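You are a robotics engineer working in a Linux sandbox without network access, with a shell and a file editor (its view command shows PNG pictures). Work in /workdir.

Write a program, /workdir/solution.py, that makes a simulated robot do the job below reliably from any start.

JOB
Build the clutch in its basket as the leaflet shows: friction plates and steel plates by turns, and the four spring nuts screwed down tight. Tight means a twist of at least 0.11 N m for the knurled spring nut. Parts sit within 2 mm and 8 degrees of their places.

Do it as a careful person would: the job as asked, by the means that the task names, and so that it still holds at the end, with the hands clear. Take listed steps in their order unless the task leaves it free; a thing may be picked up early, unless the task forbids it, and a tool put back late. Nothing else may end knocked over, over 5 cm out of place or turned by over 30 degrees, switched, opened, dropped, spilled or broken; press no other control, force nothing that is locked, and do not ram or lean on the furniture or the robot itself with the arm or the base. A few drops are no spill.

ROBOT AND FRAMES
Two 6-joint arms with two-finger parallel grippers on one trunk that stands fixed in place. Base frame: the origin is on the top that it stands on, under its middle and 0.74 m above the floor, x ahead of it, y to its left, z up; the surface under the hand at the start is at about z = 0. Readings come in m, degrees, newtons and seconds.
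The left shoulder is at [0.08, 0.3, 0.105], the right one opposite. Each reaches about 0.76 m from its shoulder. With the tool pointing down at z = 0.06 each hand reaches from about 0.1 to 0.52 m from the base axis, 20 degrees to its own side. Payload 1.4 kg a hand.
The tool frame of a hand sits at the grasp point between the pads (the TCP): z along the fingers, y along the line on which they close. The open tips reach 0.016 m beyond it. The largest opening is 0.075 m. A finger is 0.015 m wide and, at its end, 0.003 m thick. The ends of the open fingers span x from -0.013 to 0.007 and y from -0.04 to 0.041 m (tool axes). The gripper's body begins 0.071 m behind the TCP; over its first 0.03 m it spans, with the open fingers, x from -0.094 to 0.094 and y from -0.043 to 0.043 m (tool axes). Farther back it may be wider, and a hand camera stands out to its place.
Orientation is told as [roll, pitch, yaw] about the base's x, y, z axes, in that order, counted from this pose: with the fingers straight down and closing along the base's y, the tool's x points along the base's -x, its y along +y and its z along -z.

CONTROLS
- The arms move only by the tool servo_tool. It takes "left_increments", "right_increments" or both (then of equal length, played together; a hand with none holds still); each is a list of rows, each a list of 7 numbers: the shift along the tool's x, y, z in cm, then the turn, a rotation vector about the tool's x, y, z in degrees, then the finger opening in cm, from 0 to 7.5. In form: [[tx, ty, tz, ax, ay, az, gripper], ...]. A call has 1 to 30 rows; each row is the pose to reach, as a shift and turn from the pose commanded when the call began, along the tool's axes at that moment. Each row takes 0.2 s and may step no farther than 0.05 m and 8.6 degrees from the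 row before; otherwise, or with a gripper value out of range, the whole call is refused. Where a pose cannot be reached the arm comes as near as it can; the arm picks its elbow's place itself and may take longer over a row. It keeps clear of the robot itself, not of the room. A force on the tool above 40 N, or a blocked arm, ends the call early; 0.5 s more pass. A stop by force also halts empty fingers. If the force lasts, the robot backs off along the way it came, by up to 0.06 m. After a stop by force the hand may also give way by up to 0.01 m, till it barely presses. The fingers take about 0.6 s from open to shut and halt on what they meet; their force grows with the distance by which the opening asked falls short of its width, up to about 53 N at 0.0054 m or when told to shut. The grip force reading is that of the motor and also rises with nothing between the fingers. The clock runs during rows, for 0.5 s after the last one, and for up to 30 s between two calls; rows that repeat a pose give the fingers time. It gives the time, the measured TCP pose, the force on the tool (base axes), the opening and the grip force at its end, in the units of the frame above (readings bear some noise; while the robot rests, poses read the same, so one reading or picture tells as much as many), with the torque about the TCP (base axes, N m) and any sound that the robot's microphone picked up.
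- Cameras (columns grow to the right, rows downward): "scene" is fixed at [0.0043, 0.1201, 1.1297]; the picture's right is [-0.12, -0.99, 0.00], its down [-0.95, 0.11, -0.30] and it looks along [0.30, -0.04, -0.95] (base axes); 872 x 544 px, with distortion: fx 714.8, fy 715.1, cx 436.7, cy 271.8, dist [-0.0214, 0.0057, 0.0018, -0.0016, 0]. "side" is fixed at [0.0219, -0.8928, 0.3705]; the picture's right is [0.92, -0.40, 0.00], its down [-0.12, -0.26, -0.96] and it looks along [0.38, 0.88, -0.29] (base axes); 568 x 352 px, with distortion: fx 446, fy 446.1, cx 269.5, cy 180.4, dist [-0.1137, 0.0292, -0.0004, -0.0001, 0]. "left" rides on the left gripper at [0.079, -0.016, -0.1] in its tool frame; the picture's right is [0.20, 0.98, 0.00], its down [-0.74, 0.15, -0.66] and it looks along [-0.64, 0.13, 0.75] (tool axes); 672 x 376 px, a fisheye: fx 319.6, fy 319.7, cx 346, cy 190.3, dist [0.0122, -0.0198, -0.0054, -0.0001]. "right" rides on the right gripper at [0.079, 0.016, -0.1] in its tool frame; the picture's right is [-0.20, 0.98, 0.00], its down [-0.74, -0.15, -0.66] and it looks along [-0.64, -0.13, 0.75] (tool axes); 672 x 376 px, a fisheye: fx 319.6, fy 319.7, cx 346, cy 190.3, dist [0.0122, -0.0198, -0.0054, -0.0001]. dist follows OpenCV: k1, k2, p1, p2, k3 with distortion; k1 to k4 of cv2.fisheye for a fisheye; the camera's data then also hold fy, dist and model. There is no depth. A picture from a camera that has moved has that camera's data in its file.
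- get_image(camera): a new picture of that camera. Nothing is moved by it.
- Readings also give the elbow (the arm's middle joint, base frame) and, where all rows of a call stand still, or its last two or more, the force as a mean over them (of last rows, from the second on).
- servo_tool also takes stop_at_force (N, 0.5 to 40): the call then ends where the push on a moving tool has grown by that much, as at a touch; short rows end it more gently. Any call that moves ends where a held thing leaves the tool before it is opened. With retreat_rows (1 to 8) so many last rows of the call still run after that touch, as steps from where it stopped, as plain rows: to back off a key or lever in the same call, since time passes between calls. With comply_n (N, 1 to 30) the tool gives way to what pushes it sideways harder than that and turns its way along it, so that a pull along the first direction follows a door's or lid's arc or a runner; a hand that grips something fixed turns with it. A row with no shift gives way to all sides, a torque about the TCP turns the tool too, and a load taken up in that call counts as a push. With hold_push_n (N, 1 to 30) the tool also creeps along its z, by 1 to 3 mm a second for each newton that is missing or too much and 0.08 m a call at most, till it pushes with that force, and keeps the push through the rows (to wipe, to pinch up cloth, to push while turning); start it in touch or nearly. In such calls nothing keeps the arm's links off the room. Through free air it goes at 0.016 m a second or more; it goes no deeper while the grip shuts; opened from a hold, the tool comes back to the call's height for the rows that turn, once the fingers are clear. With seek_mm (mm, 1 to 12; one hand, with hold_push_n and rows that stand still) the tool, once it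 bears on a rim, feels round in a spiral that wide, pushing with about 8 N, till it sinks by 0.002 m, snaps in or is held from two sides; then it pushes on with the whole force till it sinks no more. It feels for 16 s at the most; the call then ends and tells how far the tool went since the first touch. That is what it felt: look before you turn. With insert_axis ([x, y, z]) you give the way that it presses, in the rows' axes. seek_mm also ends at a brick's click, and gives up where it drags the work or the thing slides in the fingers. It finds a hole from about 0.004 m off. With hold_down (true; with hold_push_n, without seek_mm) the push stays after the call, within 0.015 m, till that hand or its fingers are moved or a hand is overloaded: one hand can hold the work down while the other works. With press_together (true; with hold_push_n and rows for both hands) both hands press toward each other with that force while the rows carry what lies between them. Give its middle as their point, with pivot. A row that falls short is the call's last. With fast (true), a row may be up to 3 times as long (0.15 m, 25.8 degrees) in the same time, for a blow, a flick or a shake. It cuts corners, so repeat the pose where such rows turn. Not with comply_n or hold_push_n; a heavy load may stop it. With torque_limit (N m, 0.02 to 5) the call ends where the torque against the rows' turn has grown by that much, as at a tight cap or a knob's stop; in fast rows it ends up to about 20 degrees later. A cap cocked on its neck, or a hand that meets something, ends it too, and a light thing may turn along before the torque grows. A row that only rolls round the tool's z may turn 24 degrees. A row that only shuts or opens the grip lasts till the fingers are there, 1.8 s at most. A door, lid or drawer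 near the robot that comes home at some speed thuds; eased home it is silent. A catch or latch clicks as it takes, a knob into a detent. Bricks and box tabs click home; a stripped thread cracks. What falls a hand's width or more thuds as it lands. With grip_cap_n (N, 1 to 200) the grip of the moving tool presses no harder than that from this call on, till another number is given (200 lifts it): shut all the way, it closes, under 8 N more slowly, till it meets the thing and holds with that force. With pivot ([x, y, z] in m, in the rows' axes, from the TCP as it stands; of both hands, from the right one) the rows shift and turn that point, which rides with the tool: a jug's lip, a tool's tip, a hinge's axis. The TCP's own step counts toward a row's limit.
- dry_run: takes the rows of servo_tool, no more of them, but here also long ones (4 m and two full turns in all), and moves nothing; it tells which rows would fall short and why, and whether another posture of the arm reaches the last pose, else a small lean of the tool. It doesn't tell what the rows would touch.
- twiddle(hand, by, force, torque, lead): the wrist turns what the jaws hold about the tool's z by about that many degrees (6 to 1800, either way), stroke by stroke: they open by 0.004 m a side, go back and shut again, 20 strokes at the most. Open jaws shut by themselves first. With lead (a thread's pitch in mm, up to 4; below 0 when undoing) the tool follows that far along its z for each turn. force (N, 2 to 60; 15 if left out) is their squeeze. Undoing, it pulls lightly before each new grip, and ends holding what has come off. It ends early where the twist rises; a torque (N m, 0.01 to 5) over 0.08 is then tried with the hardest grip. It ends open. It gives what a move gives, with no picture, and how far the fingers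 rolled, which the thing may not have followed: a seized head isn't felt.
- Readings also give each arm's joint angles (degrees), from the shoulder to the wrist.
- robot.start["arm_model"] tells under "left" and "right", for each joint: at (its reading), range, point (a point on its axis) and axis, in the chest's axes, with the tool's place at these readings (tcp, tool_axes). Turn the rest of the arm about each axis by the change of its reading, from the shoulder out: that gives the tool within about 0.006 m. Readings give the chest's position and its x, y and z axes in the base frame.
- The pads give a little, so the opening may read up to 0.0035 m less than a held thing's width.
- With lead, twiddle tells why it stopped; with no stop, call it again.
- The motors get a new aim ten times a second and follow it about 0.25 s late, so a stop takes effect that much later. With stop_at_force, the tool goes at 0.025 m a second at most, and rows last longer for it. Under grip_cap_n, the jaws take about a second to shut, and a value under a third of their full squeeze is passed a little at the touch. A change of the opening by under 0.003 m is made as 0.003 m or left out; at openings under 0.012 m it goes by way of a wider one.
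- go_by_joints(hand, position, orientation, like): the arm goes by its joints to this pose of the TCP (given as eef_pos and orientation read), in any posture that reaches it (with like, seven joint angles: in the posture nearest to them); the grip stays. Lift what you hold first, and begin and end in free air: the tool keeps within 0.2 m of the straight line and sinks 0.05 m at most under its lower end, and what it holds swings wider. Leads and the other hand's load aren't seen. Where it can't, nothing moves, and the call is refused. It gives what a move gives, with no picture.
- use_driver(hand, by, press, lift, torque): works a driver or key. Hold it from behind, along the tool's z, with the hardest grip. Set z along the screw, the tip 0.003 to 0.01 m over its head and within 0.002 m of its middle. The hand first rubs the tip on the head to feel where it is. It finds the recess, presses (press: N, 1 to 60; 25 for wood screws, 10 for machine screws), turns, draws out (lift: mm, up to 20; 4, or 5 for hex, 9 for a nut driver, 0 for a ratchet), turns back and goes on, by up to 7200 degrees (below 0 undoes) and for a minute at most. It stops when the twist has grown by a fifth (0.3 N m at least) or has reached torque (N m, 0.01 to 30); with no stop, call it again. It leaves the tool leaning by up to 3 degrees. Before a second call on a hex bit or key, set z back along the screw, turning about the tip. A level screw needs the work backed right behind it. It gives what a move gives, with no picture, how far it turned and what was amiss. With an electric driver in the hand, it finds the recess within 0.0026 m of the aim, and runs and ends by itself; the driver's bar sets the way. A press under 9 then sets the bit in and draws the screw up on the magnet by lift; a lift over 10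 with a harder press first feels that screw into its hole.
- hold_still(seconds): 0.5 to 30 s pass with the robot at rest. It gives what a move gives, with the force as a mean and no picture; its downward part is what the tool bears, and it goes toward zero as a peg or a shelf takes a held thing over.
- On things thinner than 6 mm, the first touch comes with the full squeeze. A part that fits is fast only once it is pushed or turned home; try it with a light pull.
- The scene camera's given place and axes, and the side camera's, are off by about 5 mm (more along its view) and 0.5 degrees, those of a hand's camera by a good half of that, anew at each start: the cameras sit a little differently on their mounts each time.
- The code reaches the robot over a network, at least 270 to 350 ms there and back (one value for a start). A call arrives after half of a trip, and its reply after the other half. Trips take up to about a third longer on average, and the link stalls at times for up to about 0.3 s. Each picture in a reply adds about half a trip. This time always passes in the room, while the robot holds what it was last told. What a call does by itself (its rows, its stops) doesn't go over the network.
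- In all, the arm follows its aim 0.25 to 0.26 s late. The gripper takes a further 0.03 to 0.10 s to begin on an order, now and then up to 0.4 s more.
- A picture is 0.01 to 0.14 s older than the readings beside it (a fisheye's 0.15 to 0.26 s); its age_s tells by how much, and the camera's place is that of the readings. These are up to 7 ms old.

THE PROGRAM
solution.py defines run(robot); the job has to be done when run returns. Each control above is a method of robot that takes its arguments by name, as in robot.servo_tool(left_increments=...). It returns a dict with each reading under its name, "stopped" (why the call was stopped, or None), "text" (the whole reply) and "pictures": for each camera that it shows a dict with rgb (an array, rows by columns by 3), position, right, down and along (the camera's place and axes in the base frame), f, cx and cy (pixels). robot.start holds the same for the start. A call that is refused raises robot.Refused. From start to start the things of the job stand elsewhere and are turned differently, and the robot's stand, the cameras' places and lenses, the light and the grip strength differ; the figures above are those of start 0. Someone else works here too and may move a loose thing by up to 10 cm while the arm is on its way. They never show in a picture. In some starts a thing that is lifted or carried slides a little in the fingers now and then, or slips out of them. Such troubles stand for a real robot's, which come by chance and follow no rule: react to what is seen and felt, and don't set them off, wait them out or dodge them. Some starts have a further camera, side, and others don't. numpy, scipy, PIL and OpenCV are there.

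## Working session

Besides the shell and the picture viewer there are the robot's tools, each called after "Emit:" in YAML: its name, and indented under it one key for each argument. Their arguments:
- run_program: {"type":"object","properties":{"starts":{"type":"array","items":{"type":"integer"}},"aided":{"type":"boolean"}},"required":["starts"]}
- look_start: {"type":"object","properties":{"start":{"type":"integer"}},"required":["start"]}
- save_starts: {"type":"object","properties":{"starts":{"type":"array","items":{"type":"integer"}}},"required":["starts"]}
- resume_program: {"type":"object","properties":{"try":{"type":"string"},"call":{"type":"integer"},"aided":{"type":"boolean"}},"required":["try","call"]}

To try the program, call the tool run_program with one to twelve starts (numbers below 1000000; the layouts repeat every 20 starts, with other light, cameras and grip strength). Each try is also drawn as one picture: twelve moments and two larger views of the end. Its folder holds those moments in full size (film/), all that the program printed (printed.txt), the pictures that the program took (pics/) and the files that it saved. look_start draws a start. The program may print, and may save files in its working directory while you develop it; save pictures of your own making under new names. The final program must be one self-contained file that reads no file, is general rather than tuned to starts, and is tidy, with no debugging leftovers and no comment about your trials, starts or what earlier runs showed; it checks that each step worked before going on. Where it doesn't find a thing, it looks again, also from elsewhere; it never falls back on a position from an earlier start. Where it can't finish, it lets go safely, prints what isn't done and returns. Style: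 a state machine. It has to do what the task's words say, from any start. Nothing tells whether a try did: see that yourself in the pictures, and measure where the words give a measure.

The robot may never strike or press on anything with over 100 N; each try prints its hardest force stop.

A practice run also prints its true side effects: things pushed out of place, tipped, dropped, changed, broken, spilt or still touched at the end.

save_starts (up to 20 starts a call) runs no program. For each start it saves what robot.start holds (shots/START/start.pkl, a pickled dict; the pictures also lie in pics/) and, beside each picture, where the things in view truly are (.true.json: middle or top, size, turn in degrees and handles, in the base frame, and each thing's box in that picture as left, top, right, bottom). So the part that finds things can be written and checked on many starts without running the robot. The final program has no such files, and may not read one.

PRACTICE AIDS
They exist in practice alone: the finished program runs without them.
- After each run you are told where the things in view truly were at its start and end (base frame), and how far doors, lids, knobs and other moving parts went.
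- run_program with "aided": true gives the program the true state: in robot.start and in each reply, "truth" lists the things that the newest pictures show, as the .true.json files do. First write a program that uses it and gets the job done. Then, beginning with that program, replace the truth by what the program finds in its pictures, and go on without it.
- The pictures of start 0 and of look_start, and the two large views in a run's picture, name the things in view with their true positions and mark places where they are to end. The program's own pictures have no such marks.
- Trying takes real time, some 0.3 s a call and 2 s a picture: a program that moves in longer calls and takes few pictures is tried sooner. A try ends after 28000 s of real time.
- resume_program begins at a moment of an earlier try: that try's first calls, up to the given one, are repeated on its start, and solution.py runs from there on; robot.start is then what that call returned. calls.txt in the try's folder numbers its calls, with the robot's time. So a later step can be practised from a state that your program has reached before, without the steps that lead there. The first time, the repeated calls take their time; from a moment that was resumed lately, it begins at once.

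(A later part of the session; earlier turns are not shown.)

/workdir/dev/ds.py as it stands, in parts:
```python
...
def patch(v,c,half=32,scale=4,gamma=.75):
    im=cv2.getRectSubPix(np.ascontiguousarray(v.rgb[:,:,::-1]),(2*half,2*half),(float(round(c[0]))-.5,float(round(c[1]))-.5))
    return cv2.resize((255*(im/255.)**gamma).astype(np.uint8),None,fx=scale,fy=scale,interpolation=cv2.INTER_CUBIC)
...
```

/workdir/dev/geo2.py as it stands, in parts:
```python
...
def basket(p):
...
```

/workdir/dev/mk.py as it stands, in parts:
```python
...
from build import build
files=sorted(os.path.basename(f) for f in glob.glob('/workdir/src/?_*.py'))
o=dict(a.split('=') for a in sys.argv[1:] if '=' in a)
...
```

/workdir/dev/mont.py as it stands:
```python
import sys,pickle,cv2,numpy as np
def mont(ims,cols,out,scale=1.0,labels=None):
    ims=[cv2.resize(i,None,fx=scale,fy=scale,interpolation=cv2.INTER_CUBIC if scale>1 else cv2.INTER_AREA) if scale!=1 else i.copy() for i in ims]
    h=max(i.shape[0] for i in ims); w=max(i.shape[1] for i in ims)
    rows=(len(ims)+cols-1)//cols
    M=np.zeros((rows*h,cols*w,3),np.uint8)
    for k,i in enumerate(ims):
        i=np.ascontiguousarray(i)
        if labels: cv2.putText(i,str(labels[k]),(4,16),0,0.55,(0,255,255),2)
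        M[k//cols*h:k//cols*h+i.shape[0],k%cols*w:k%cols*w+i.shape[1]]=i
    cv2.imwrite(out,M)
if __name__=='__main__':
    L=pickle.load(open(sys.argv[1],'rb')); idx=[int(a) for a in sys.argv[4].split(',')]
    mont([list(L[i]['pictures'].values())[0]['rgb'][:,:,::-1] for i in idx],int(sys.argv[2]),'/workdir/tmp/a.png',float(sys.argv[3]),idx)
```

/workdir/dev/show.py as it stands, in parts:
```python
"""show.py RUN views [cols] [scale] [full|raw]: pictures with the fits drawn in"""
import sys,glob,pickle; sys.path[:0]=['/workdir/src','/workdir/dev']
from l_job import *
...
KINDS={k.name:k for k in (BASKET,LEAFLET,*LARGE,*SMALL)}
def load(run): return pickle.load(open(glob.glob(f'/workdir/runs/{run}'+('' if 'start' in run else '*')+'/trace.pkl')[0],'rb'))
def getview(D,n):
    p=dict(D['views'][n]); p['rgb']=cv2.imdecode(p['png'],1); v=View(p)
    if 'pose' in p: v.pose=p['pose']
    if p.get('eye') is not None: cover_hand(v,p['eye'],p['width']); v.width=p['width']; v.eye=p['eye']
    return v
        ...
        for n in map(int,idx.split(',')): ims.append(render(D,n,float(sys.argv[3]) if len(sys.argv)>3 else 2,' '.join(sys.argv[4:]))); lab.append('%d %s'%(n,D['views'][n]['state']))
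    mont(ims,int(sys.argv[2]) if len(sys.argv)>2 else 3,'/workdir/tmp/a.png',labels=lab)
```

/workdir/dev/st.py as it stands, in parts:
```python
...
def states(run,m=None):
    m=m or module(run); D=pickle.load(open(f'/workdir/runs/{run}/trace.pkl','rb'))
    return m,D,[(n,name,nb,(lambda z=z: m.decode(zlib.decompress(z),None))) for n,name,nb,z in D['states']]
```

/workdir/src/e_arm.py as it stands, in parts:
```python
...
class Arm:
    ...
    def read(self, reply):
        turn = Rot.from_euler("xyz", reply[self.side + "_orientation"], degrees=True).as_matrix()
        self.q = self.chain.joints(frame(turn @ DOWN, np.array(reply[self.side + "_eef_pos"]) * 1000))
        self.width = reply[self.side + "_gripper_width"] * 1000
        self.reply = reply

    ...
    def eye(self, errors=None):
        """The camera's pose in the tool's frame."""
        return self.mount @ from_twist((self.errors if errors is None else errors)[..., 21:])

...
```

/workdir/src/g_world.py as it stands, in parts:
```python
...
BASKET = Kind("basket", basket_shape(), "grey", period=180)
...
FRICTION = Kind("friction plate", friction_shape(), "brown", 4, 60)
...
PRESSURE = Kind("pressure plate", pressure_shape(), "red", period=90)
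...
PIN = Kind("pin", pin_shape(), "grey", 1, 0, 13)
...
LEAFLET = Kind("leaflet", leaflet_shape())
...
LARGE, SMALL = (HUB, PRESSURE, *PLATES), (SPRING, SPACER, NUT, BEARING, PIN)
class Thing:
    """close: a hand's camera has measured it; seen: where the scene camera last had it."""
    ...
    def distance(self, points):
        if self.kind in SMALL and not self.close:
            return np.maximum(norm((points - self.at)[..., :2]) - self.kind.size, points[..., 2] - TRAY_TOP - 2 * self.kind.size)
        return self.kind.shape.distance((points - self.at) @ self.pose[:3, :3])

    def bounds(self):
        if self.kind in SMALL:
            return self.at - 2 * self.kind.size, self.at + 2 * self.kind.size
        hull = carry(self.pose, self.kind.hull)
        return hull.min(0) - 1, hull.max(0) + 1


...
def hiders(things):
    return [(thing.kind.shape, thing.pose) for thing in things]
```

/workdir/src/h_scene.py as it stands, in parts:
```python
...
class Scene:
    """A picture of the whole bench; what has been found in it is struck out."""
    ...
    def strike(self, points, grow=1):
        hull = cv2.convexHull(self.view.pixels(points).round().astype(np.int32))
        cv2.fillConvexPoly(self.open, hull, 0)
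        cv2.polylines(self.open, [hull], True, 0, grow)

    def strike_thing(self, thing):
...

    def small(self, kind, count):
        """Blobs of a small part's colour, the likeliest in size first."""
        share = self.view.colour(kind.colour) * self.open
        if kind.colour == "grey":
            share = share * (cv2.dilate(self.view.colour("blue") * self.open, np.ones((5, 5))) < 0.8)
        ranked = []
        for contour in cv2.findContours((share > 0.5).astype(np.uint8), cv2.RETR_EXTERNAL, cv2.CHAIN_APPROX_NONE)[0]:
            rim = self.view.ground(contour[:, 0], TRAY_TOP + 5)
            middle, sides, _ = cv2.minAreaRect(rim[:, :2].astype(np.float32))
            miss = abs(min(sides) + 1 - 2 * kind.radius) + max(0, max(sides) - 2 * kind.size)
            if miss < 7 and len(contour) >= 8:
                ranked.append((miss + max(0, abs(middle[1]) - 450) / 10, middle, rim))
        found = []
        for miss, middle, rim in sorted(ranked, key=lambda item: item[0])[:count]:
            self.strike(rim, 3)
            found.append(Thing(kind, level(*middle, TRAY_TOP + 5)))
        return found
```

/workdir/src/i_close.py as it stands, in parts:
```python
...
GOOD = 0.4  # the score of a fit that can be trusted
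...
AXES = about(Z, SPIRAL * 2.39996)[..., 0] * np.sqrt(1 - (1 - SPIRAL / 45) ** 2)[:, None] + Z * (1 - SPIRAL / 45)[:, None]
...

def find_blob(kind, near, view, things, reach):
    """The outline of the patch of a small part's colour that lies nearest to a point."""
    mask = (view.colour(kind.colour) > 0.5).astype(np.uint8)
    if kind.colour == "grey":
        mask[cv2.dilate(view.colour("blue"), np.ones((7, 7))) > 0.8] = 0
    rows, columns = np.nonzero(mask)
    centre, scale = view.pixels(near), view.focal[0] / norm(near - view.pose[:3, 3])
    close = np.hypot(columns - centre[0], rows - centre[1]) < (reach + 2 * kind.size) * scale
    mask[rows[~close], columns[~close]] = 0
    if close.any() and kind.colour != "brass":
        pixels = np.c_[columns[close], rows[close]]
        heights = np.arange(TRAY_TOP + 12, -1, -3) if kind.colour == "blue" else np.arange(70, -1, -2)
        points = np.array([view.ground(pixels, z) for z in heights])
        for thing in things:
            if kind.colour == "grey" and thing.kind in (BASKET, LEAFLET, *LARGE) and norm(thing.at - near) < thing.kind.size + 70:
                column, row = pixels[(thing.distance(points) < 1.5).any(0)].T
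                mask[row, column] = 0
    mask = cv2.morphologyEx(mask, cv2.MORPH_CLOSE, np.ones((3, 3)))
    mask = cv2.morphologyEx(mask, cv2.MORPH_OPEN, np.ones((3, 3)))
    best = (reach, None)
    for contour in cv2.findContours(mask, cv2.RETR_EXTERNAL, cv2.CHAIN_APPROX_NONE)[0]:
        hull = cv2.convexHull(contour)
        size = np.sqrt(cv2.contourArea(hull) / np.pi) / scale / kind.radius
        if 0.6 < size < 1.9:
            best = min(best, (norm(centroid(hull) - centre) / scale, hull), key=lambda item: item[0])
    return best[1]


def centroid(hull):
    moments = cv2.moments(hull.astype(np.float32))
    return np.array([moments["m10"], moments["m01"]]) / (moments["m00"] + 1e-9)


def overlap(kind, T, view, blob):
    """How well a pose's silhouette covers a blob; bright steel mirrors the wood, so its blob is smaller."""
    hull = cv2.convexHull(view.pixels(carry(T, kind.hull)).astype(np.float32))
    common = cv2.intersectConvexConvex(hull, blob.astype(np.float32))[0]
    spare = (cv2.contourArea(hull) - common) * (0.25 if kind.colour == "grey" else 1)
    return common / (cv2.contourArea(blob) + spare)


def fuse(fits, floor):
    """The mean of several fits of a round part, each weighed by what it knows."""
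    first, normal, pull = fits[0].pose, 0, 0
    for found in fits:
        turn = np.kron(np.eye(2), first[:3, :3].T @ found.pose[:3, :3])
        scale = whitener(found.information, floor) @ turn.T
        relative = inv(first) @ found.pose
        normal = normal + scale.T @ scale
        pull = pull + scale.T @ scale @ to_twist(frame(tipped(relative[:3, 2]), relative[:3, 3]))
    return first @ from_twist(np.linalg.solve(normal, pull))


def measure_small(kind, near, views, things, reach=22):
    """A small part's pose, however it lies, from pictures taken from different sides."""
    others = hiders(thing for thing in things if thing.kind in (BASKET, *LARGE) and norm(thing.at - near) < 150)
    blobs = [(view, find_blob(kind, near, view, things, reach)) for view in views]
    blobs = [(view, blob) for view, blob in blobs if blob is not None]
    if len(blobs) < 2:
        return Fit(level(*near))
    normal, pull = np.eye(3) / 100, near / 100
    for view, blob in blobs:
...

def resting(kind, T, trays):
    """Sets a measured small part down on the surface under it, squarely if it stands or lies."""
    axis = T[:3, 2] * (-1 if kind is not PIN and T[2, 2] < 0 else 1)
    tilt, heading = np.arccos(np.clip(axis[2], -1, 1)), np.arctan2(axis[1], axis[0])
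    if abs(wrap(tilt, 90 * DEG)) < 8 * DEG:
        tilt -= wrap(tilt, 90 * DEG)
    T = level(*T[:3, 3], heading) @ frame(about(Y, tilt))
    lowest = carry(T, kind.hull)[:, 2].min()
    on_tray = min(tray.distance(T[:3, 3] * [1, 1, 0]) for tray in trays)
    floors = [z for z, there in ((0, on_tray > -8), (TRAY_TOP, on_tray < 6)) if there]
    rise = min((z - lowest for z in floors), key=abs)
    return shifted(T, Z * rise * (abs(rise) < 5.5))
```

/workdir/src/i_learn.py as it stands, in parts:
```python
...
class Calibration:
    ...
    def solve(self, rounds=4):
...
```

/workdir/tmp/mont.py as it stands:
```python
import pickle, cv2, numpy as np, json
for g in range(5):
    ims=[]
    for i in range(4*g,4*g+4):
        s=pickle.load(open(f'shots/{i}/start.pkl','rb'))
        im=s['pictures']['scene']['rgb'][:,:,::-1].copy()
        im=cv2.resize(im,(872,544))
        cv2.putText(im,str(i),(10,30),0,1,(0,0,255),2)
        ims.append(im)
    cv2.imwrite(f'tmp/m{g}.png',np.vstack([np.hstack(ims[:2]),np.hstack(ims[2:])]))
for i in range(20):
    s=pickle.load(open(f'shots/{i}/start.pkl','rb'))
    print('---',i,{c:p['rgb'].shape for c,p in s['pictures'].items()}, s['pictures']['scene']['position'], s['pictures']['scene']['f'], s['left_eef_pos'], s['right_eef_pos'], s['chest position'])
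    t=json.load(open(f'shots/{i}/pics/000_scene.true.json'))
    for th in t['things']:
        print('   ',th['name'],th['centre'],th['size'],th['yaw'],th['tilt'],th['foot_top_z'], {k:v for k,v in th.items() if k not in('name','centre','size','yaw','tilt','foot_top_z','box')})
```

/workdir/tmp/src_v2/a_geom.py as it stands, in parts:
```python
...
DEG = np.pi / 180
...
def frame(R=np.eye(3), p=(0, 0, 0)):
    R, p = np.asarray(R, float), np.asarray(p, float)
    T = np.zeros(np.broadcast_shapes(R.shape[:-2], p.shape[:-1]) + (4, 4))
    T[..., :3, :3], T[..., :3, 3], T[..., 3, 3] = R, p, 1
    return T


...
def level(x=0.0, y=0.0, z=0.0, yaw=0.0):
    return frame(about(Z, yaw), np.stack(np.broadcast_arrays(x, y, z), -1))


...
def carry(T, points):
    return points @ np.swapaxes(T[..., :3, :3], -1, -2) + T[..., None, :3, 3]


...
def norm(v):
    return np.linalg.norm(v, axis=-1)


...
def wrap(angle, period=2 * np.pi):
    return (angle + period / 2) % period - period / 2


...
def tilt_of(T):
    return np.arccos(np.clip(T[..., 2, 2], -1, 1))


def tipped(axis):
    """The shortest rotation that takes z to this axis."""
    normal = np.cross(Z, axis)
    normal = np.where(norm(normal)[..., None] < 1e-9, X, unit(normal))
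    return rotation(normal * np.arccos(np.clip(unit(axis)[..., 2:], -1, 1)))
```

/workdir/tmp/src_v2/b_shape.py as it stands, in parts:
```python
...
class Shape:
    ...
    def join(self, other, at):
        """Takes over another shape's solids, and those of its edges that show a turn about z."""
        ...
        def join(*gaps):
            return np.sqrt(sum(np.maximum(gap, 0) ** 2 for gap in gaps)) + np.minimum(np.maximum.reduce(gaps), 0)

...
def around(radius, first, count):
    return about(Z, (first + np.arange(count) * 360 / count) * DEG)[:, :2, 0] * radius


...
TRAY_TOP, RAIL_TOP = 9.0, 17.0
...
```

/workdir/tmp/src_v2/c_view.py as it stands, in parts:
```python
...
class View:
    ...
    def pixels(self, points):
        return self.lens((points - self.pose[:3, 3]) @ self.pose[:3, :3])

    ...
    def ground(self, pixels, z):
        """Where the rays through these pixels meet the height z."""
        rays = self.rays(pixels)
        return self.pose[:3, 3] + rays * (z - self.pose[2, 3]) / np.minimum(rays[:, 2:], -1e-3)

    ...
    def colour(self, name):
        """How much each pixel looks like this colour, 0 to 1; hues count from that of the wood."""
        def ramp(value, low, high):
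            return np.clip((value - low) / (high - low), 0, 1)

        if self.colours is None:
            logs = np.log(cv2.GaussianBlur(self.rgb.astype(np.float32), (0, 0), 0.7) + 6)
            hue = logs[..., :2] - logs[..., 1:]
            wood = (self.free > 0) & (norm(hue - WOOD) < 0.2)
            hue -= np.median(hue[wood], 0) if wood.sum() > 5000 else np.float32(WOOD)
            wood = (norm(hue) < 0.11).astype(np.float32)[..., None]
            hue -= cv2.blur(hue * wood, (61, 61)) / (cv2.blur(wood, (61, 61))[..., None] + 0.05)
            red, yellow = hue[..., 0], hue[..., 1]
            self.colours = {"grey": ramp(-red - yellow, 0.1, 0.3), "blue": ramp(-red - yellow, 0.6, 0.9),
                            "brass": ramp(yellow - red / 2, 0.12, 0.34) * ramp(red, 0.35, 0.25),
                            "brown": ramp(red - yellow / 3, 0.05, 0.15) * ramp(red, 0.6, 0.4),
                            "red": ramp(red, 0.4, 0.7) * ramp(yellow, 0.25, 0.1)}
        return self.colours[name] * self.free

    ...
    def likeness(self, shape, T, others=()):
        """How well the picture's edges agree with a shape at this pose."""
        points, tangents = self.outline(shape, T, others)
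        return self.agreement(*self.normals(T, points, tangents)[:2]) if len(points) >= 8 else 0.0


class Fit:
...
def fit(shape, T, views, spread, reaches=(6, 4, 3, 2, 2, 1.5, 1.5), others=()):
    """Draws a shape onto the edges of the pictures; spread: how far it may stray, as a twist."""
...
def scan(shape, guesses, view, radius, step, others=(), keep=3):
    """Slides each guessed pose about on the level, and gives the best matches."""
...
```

```bash
cd /workdir && for p in "22 1" "22 11" "22 16" "24 11" "26 11" "21 13" "32 2" "28 10"; do set -- $p; echo "== $p"; awk -v k="#$2" '/choose/{p=($NF==k)} p' runs/023_start$1/trace.txt | grep -v "basket\|inspect\|plan \|survey\|release\|check\|choose" | awk '/pick/{p=1} p' | grep -v " pick \| align \| lower " | awk '!s[$0]++' | sed 's/  */ /g' | cut -c1-75 | awk 'NR<=6 || /sink|DUE/' | tr '\n' '|'; echo; done
```

```text
== 22 1
 v22 spacer 0.51 n93 d [-0.6 2.8 0.1] [ 0.4 -1. 0. ]| arrive 1 [-0.2 -0.4 0.8]| width 30.7 held [-4.4 -0. 14.7]| v23 spacer 0.57 n76 d [2.4 0.5 0.4] [-0.5 1.8 0. ]| v23 spacer 0.60 n79 d [2.4 0.3 0.4] [-0.4 3.5 0. ]| v24 spacer 0.61 n75 d [0.1 0. 0.4] [-0.2 0.9 -0. ]| sink True lag -0.4 of 5.0 | sink True lag 0.5 of 4.0 | DUE v25 spacer 0.73 n74 [-0.1 0. 0.3] [-0.3 -0.1 0. ] twist 0.0|
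== 22 11
 v89 bearing 0.63 n135 d [ 2.4 -1.2 0.1] [-0.6 -0.9 -0. ]| arrive 1 [0.4 0.4 1.1]| width 24.4 held [-4.2 -0. 14.8]| v90 bearing 0.65 n102 d [-1.6 1.9 0.3] [ 0.5 1.1 -0. ]| v91 bearing 0.68 n102 d [-0.1 0.2 0.4] [ 0.1 -0.1 0. ]| width 24.4 held [-1.4 0.2 14.6]| sink True lag 0.7 of 4.0 | DUE v92 bearing 0.69 n129 [0.4 0. 0.3] [-0.1 1. 0. ] twist -0.3|
== 22 16
 v126 spring 0.69 n99 d [2.5 1.3 0.1] [-0.7 0.2 0. ]| arrive 1 [ 0.2 0.3 -0.6]| width 14.6 held [ 0.3 -0. 13.2]| v127 spring 0.62 n49 d [-0.9 1.5 -0.1] [-0.4 0.2 -0. ]| v127 spring 0.69 n52 d [-1.6 2. 0. ] [ 0.1 -4.8 -0. ]| v128 spring 0.65 n51 d [0. 0. 0.2] [-0.1 -0.7 0. ]| sink True lag -0.8 of 5.0 | sink True lag 2.4 of 4.0 | DUE v130 spring 0.50 n85 [0.2 0.1 0.1] [-1.1 -0.7 -0. ] twist -0.3|
== 24 11
 v94 bearing 0.67 n129 d [ 0.7 -0.6 0.2] [ 0.1 -1.3 -0. ]| arrive 1 [-0.2 0.4 0.2]| width 24.4 held [-3.8 -0. 15.2]| v95 bearing 0.70 n102 d [-1.3 2.3 0.6] [ 0. 1.7 -0. ]| v96 bearing 0.71 n102 d [-0.1 0.3 0.6] [ 0.2 -0.3 0. ]| v97 bearing 0.72 n102 d [-0. 0.1 0.2] [-0.1 0.1 -0. ]| sink True lag 0.4 of 4.0 | DUE v99 bearing 0.66 n129 [-0.3 0.5 0.4] [-0.9 -0.2 -0. ] twist 1.4|
== 26 11
 v94 bearing 0.72 n134 d [5.5 0.6 0.3] [ 0.7 -1.3 0. ]| arrive 3 [ 0.7 -1.2 0.3]| width 24.3 held [-0.4 -0. 15.8]| v95 bearing 0.59 n98 d [1.1 0.5 0.9] [-0.5 0.8 -0. ]| v95 bearing 0.61 n99 d [1.3 0.7 1.2] [-0.4 1.2 0.1]| v96 bearing 0.63 n99 d [0.6 0.6 1. ] [0. 0.6 0. ]| sink True lag 0.4 of 4.0 | DUE v99 bearing 0.73 n127 [ 0.2 -0.1 1. ] [ 0.4 0.4 -0. ] twist 1.0|
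== 21 13
 v110 spring 0.74 n97 d [1.3 1.3 0. ] [-0.9 1.2 -0. ]| arrive 1 [ 0.8 0.1 -0.7]| width 14.8 held [ 0.6 -0. 9.1]| v111 spring 0.76 n42 d [ 1.5 -0.7 -0.2] [-0.1 -0.9 -0. ]| v112 spring 0.54 n44 d [ 1.8 -0.4 0.1] [ 0.4 0.8 -0. ]| v112 spring 0.63 n44 d [ 0.4 -0.6 -0.4] [-0.3 6.2 0. ]| sink True lag 0.3 of 5.0 | sink False lag 4.2 of 4.0 WIGGLED| DUE v114 spring 0.66 n86 [ 0.3 -0.2 1.5] [-0.2 -0.8 -0. ] twist 1.0|
== 32 2
 v29 hub 0.49 n371 d [1.8 0.9 0.8] [ 0.2 -0.2 0.2]| arrive 2 [-0.2 0.4 -0.3]| width 67.2 held [-7.8 1.2 46.6]| v30 hub 0.55 n319 d [-1. -2. 0.3] [ 0.1 0.1 -0.2]| v30 hub 0.56 n317 d [-1. -2. 0.3] [ 0.1 0.1 -0.1]| v31 hub 0.55 n315 d [ 0.1 -0.1 0.2] [ 0. -0.2 0.1]| sink True lag 0.4 of 5.0 | sink True lag 0.4 of 4.0 | DUE v32 hub 0.53 n423 [ 0.3 0.2 -0.1] [-0.3 -0.1 -0. ] twist 0.0|
== 28 10
 v82 pressure 0.59 n271 d [ 1. -1.5 0.2] [ 0.5 -0.3 -0. ]| arrive 2 [ 0.2 0.7 -0.2]| width 34.5 held [ 3.5 0.2 26.4]| v83 pressure 0.71 n228 d [ 0.4 2.4 -3.5] [ 0.1 -1.8 3.3]| v84 pressure 0.70 n228 d [-0. -0.1 0.1] [0. 0. 0.1]| v84 pressure 0.69 n227 d [-0. -0.1 0.1] [0. 0. 0.1]| sink True lag 0.1 of 5.0 | sink True lag 0.2 of 4.0 | DUE v85 pressure plate 0.63 n213 [0.5 0.4 0.4] [-0. -0.2 -1.7] twist 0.9|
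```

```bash
cd /workdir && cat > tmp/p.py <<'E'
import sys; sys.path[:0]=['/workdir/dev']
from show import *
from ds import patch
ims=[];lab=[]
for run,idx,at in (('023_start27',(98,99),(218.3,-180.7,26)),('023_start30',(103,104,105,106),(440.7,-257.6,26)),('023_start21',(96,97),(213.6,-210.1,26))):
    D=load(run)
    for n in idx:
        v=getview(D,n); c=v.pixels(np.array(at)); ims.append(patch(v,c,36,3)); lab.append('%s %d'%(run[-2:],n))
        g=v.colour('grey'); v.rgb=np.dstack([g*255]*3).astype(np.uint8); ims.append(patch(v,c,36,3,1)); lab.append('')
mont(ims,8,'/workdir/tmp/a.png',labels=lab)
E
python3 tmp/p.py
```

```text
(no output)
```

View /workdir/tmp/a.png

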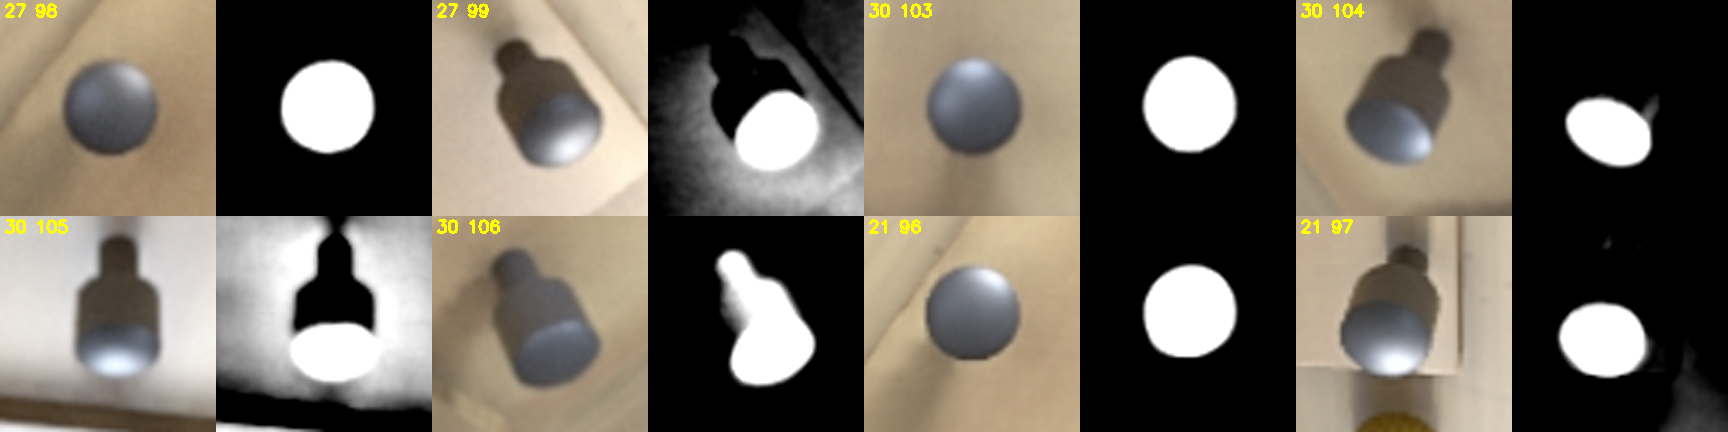

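```bash
cd /workdir && cp -r src tmp/src_v3 && python3 - <<'E'
import re
def sub(f,a,b,n=1):
    p='/workdir/src/'+f; s=open(p).read(); assert s.count(a)>=1,(f,a); open(p,'w').write(s.replace(a,b) if n==0 else s.replace(a,b,n))
def cut(f,a,b,new):
    p='/workdir/src/'+f; s=open(p).read(); i=s.index(a); j=s.index(b,i) if b else len(s); open(p,'w').write(s[:i]+new+s[j:])
sub('c_view.py','''"red": ramp(red, 0.4, 0.7) * ramp(yellow, 0.25, 0.1)}''','''"red": ramp(red, 0.4, 0.7) * ramp(yellow, 0.25, 0.1), "wood": ramp(norm(hue), 0.22, 0.12)}''')
sub('c_view.py','''        """Where the rays through these pixels meet the height z."""
        rays = self.rays(pixels)
        return self.pose[:3, 3] + rays * (z - self.pose[2, 3]) / np.minimum(rays[:, 2:], -1e-3)''','''        """Where the rays through these pixels meet the height z, or each of several heights."""
        rays, drop = self.rays(pixels), np.asarray(z)[..., None, None] - self.pose[2, 3]
        return self.pose[:3, 3] + rays * drop / np.minimum(rays[:, 2:], -1e-3)''')
cut('h_scene.py','    def small(self',None,'''    def small(self, kind, count, middle, blanks):
        """Blobs of a small part's colour, the likeliest first: of its size, with bare wood round them, and near the
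        middle of the work. blanks: places where a closer look has found nothing."""
        share = self.view.colour(kind.colour) * self.open
        if kind.colour == "grey":
            share = share * (cv2.dilate(self.view.colour("blue") * self.open, np.ones((5, 5))) < 0.8)
        ranked = []
        for least, doubt in ((0.5, 0), (0.2, 2), (0.8, 2)):
            for contour in cv2.findContours((share > least).astype(np.uint8), cv2.RETR_EXTERNAL, cv2.CHAIN_APPROX_NONE)[0]:
                rim = self.view.ground(contour[:, 0], TRAY_TOP + 5)
                centre, sides, _ = cv2.minAreaRect(rim[:, :2].astype(np.float32))
                miss = abs(min(sides) + 1 - 2 * kind.radius) + max(0, max(sides) - 2 * kind.size)
                if miss < 8 and len(contour) >= 8:
                    at = np.r_[centre, TRAY_TOP + 5]
                    ring = self.view.pixels(at + np.c_[around(kind.size + 8, 0, 24), np.zeros(24)])
                    column, row = np.clip(ring.round().astype(int), 0, self.view.size - 1).T
                    wood = np.maximum(self.view.colour("wood")[row, column], 0.7 * (self.open[row, column] == 0)).mean()
                    miss += doubt + 14 * max(0, 0.8 - wood) + max(0, norm(at - middle) - 480) / 10
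                    ranked.append((miss + 5 * sum(norm((at - blank)[:2]) < 15 for blank in blanks), at, rim))
        found = []
        for miss, at, rim in sorted(ranked, key=lambda item: item[0]):
            if miss < 10 and len(found) < count and all(norm(at - thing.at) > 14 for thing in found):
                self.strike(rim, 3)
                found.append(Thing(kind, level(*at)))
        return found
''')
cut('i_close.py','def find_blob(','def centroid','''def explained(kind, view, pixels, things):
    """Which of these pixels may owe a small part's colour to the things that are known."""
    points = view.ground(pixels, np.arange(110, -1, -2.5))
    shaded, alike = np.zeros(points.shape[:2], bool), np.zeros(points.shape[:2], bool)
    for thing in things:
        low, high = thing.bounds()
        near = ((points > low - 2) & (points < high + 2)).all(-1)
        if thing.kind is BASKET and kind.colour == "blue":
            alike[near] |= (thing.distance(points[near]) < 1) & (points[near][:, 2] < 11)
        elif thing.kind is PRESSURE:
            shaded[near] |= thing.distance(points[near]) < 0
        elif thing.kind.colour == kind.colour or kind.colour == "grey" and thing.kind in (FRICTION, LEAFLET):
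            alike[near] |= thing.distance(points[near]) < 1.5
    return (alike & (np.cumsum(shaded, 0) == 0)).any(0)


def find_blobs(kind, near, view, things, reach):
    """The outlines of patches of a small part's colour, the nearest to a point first."""
    mask = view.colour(kind.colour) > 0.5
    if kind.colour == "grey":
        mask &= cv2.dilate(view.colour("blue"), np.ones((7, 7))) < 0.8
    centre, scale = view.pixels(near), view.focal[0] / norm(near - view.pose[:3, 3])
    rows, columns = np.indices(mask.shape)
    close = np.hypot(columns - centre[0], rows - centre[1]) < (reach + 2.5 * kind.size) * scale
    mask &= close
    if mask.any():
        mask[mask] = ~explained(kind, view, np.c_[columns[mask], rows[mask]], things)
    light, blobs = view.tone.mean(-1), []
    for patches in (mask, mask & (light < 0.93 * np.median(light[close]))) if mask.any() else ():
        patches = cv2.morphologyEx(patches.astype(np.uint8), cv2.MORPH_CLOSE, np.ones((3, 3)))
        patches = cv2.morphologyEx(patches, cv2.MORPH_OPEN, np.ones((3, 3)))
        for contour in cv2.findContours(patches, cv2.RETR_EXTERNAL, cv2.CHAIN_APPROX_NONE)[0]:
            hull = cv2.convexHull(contour)
            size = np.sqrt(cv2.contourArea(hull) / np.pi) / scale / kind.radius
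            if 0.6 < size < 1.9 and norm(centroid(hull) - centre) < (reach + 0.7 * kind.size) * scale:
                blobs.append(hull)
        if blobs:
            break
    return sorted(blobs, key=lambda hull: norm(centroid(hull) - centre))


''')
cut('i_close.py','def measure_small(','def resting','''def measure_small(kind, near, views, things, reach=14):
    """A small part's pose, however it lies, from pictures taken from different sides; things: what is fixed nearby."""
    others = hiders(thing for thing in things if thing.kind in (BASKET, *LARGE) and norm(thing.at - near) < 150)
    blobs = [(view, blob) for view in views for blob in find_blobs(kind, near, view, things, reach)[:1]]
    if len(blobs) < 2:
        return Fit(level(*near))
    normal, pull = np.eye(3) / 100, near / 100
    for view, blob in blobs:
        across = np.eye(3) - np.outer(*[view.rays(centroid(blob))[0]] * 2)
        normal, pull = normal + across, pull + across @ view.pose[:3, 3]
    middle = np.linalg.solve(normal, pull)
    axes = np.vstack([Z, np.c_[around(1, 0, 24), np.zeros(24)][:24 if kind is PIN else 12], AXES[:90 if kind is PIN else 45]])
    rises = (0, -9) if kind is PIN else (0,)  # often only the pin's head shows as grey
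    rated = []
    for T in [frame(tipped(axis), middle + rise * axis) for axis in axes for rise in rises]:
        poses = [(scan(kind.shape, [T], view, 4, 1, others) or [T])[0] for view, _ in blobs]
        rated.append((sum(overlap(kind, pose, view, blob) + view.likeness(kind.shape, pose, others)
                          for pose, (view, blob) in zip(poses, blobs)), poses))
    best = Fit(level(*near))
    for _, poses in rated[:len(rises)] + sorted(rated[len(rises):], key=lambda item: -item[0])[:5]:
        for lean in (0.15, 0.02):
            fits = [fit(kind.shape, pose, [view], [3, 3, 3, lean, lean, 0.01], (3, 2, 2, 1.5), others)
                    for pose, (view, _) in zip(poses, blobs)]
            if any(found.information is None for found in fits):
                break
            T = fuse(fits, [0.7] * 3 + [0.03] * 3)
            poses = [frame(T[:3, :3], found.pose[:3, 3]) for found in fits]
        else:
            score = np.mean([found.score * overlap(kind, found.pose, view, blob) ** 0.7 for found, (view, blob) in zip(fits, blobs)])
            best = max(best, Fit(T, score + 0.03 * (abs(wrap(tilt_of(T), 90 * DEG)) < 8 * DEG)), key=lambda found: found.score)
    return best


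''')
sub('i_close.py','''def fuse(''','''def tint(kind, T, view):
    """How much of a small part's silhouette has its colour."""
    inside = np.zeros_like(view.free)
    cv2.fillConvexPoly(inside, cv2.convexHull(view.pixels(carry(T, kind.hull)).round().astype(np.int32)), 1)
    return (view.colour(kind.colour) * inside).sum() / ((inside * view.free).sum() + 1)


def fuse(''')
E
cat > tmp/t7.py <<'E'
# replay inspect of small parts and the scene search on recorded runs
import sys,glob,time; sys.path[:0]=['/workdir/dev']
from show import *
import l_job as J, st
from multiprocessing import Pool
def conv(t):
    k={**KINDS,}.get(t.kind.name)
    if k is None: return None
    n=Thing(k,t.pose); n.close=t.close; return n
def one(run):
    m,D,S=st.states(run); out=[]; out2=[]
    for i,(n,name,nb,get) in enumerate(S[:-2]):
        if name=='inspect' and S[i+1][1]=='plan' and sys.argv[1]=='i':
            a,b=get(),S[i+1][3](); k=KINDS[a.part.kind.name]
            if k not in SMALL: continue
            idx=[j for j,v in enumerate(D['views']) if n<v['call']<=S[i+1][0] and v['state']=='inspect']; V=[getview(D,j) for j in idx]
            built=[a.clutch.basket]+a.clutch.parts
            things=[t for t in map(conv,[t for t in a.things if t in built or t.kind not in m.SMALL]) if t]
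            for u in range(2,len(V)+1):
                f=measure_small(k,a.part.at,V[:u],things)
                if f.score>GOOD: break
            d=norm((f.pose[:3,3]-b.part.at)[:2]); ang=np.arccos(min(1,abs(f.pose[:3,2]@b.part.pose[:3,2]) if k is not PIN else f.pose[:3,2]@b.part.pose[:3,2]))/DEG
            if k is PIN or d>1.5 or ang>8 or f.score<.45 or len(V)>2: out.append('%s %.2f %d/%d d%.1f a%.0f'%(k.name[:3],f.score,u,len(V),d,ang))
        if name=='choose' and sys.argv[1]=='s' and S[i+1][1]=='inspect':
            a=get(); j=max(j for j,v in enumerate(D['views']) if v['call']<=n and v.get('model')!='fisheye'); p=dict(D['views'][j]); p['rgb']=cv2.imdecode(p['png'],1)
            sc=Scene(p,a.correction,a.hands); built=[a.clutch.basket]+a.clutch.parts
            for t in a.things:
                if (t in built or t.kind not in m.SMALL) and conv(t): sc.strike_thing(conv(t))
            for k in SMALL:
                old=[t.at for t in a.things if t.kind.name==k.name and t not in built]; c=k.count-sum(t.kind.name==k.name for t in built)
                new=[t.at for t in sc.small(k,c,a.clutch.basket.at,[])] if c else []
                plus=[tuple(int(x/10)*10 for x in p[:2]) for p in new if all(norm((p-o)[:2])>12 for o in old)]; minus=[tuple(int(x/10)*10 for x in o[:2]) for o in old if all(norm((p-o)[:2])>12 for p in new)]
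                if plus or minus or len(new)<c: out2.append('%s%s%s%s'%(k.name[:3],'+%s'%plus if plus else '','-%s'%minus if minus else '','?'*(c-len(new))))
    from collections import Counter
    return run+' '+' | '.join(out)+' | '.join('%dx %s'%(c,s) for s,c in Counter(out2).items())
if __name__=='__main__':
    for r in Pool(2).imap(one,[r[5:] for r in sorted(glob.glob('runs/'+sys.argv[2]))]): print(r[:420])
E
time python3 tmp/t7.py s '023_*'; time python3 tmp/t7.py i '023_*'
```

```text
023_start21 
023_start22 6x spr+[(310, 190)]
023_start23 
023_start24 
023_start25 4x spr? | 2x pin+[(300, -150)]-[(120, 120)]
023_start26 
023_start27 
023_start28 
023_start29 
023_start30 
023_start32 
023_start33 9x spr+[(170, 130), (210, 40)] | 18x pin+[(490, -80)]-[(740, -280)] | 10x spr+[(170, 130)]? | 1x pin+[(210, 40)]-[(740, -280)]
023_start21 pin 0.78 2/2 d0.1 a179 | pin 0.76 2/2 d0.0 a1 | spr 0.75 2/3 d1.1 a1
023_start22 pin 0.86 2/2 d0.0 a1
023_start23 
023_start24 pin 0.76 2/2 d0.0 a1 | spr 0.67 2/4 d1.1 a1
023_start25 
023_start26 pin 0.73 2/2 d0.1 a0
023_start27 pin 0.72 2/3 d0.8 a0
023_start28 pin 0.71 2/2 d0.1 a1 | pin 0.63 2/2 d0.0 a0 | pin 0.63 2/2 d0.0 a0
023_start29 pin 0.62 2/2 d0.1 a1 | pin 0.57 2/2 d0.0 a3 | spr 0.58 2/3 d3.0 a7
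023_start30 pin 0.75 2/4 d0.4 a1
023_start32 
023_start33 spa 0.43 2/2 d0.0 a0
real	0m47.158s
user	1m20.839s
sys	0m2.732s

real	1m33.879s
user	2m54.812s
sys	0m1.493s
```

```bash
cd /workdir && cat > tmp/t8.py <<'E'
import sys,glob,json; sys.path[:0]=['/workdir/dev','/workdir/tmp']
from t7 import *
from ds import patch
ims=[];lab=[]
for run,which,pts in (('023_start25',0,[(120,120),(300,-150)]),('023_start24',0,[(247,168)]),('023_start33',18,[(210,40),(170,130)])):
    m,D,S=st.states(run); n,name,nb,get=[s for s in S if s[1]=='choose'][which]; a=get()
    j=max(j for j,v in enumerate(D['views']) if v['call']<=n and v.get('model')!='fisheye'); p=dict(D['views'][j]); p['rgb']=cv2.imdecode(p['png'],1)
    sc=Scene(p,a.correction,a.hands); built=[a.clutch.basket]+a.clutch.parts
    for t in a.things:
        if (t in built or t.kind not in m.SMALL) and conv(t): sc.strike_thing(conv(t))
    print(run,[(k.name[:3],[tuple(map(int,t.at[:2])) for t in sc.small(k,k.count,a.clutch.basket.at,[])]) for k in SMALL])
    v=sc.view; rgb=v.rgb
    for q in pts:
        c=v.pixels(np.r_[q,14.]); v.rgb=rgb; ims.append(patch(v,c,24,4)); lab.append(str(q))
        v.rgb=(np.dstack([v.colour('brass'),v.colour('grey')*.5,v.colour('blue')])*255).astype(np.uint8); ims.append(patch(v,c,24,4,1)); lab.append('')
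mont(ims,10,'/workdir/tmp/a.png',labels=lab)
E
python3 tmp/t8.py
```

```text
023_start25 [('spr', [(352, 180), (312, 164), (273, 198)]), ('spa', [(190, 95)]), ('nut', [(339, -131), (296, -112), (241, -46), (182, -34)]), ('bea', [(104, 0)]), ('pin', [(524, -196)])]
023_start24 [('spr', [(364, 207), (204, 72), (325, 169), (163, 161)]), ('spa', [(241, 171)]), ('nut', [(101, -43), (201, -91), (310, -85), (357, -83)]), ('bea', [(557, -328)]), ('pin', [(518, -195)])]
023_start33 [('spr', [(336, 155), (382, 152), (177, 133), (213, 48)]), ('spa', []), ('nut', [(151, -62), (249, -121), (366, -121), (288, -85)]), ('bea', []), ('pin', [(497, -82)])]
```

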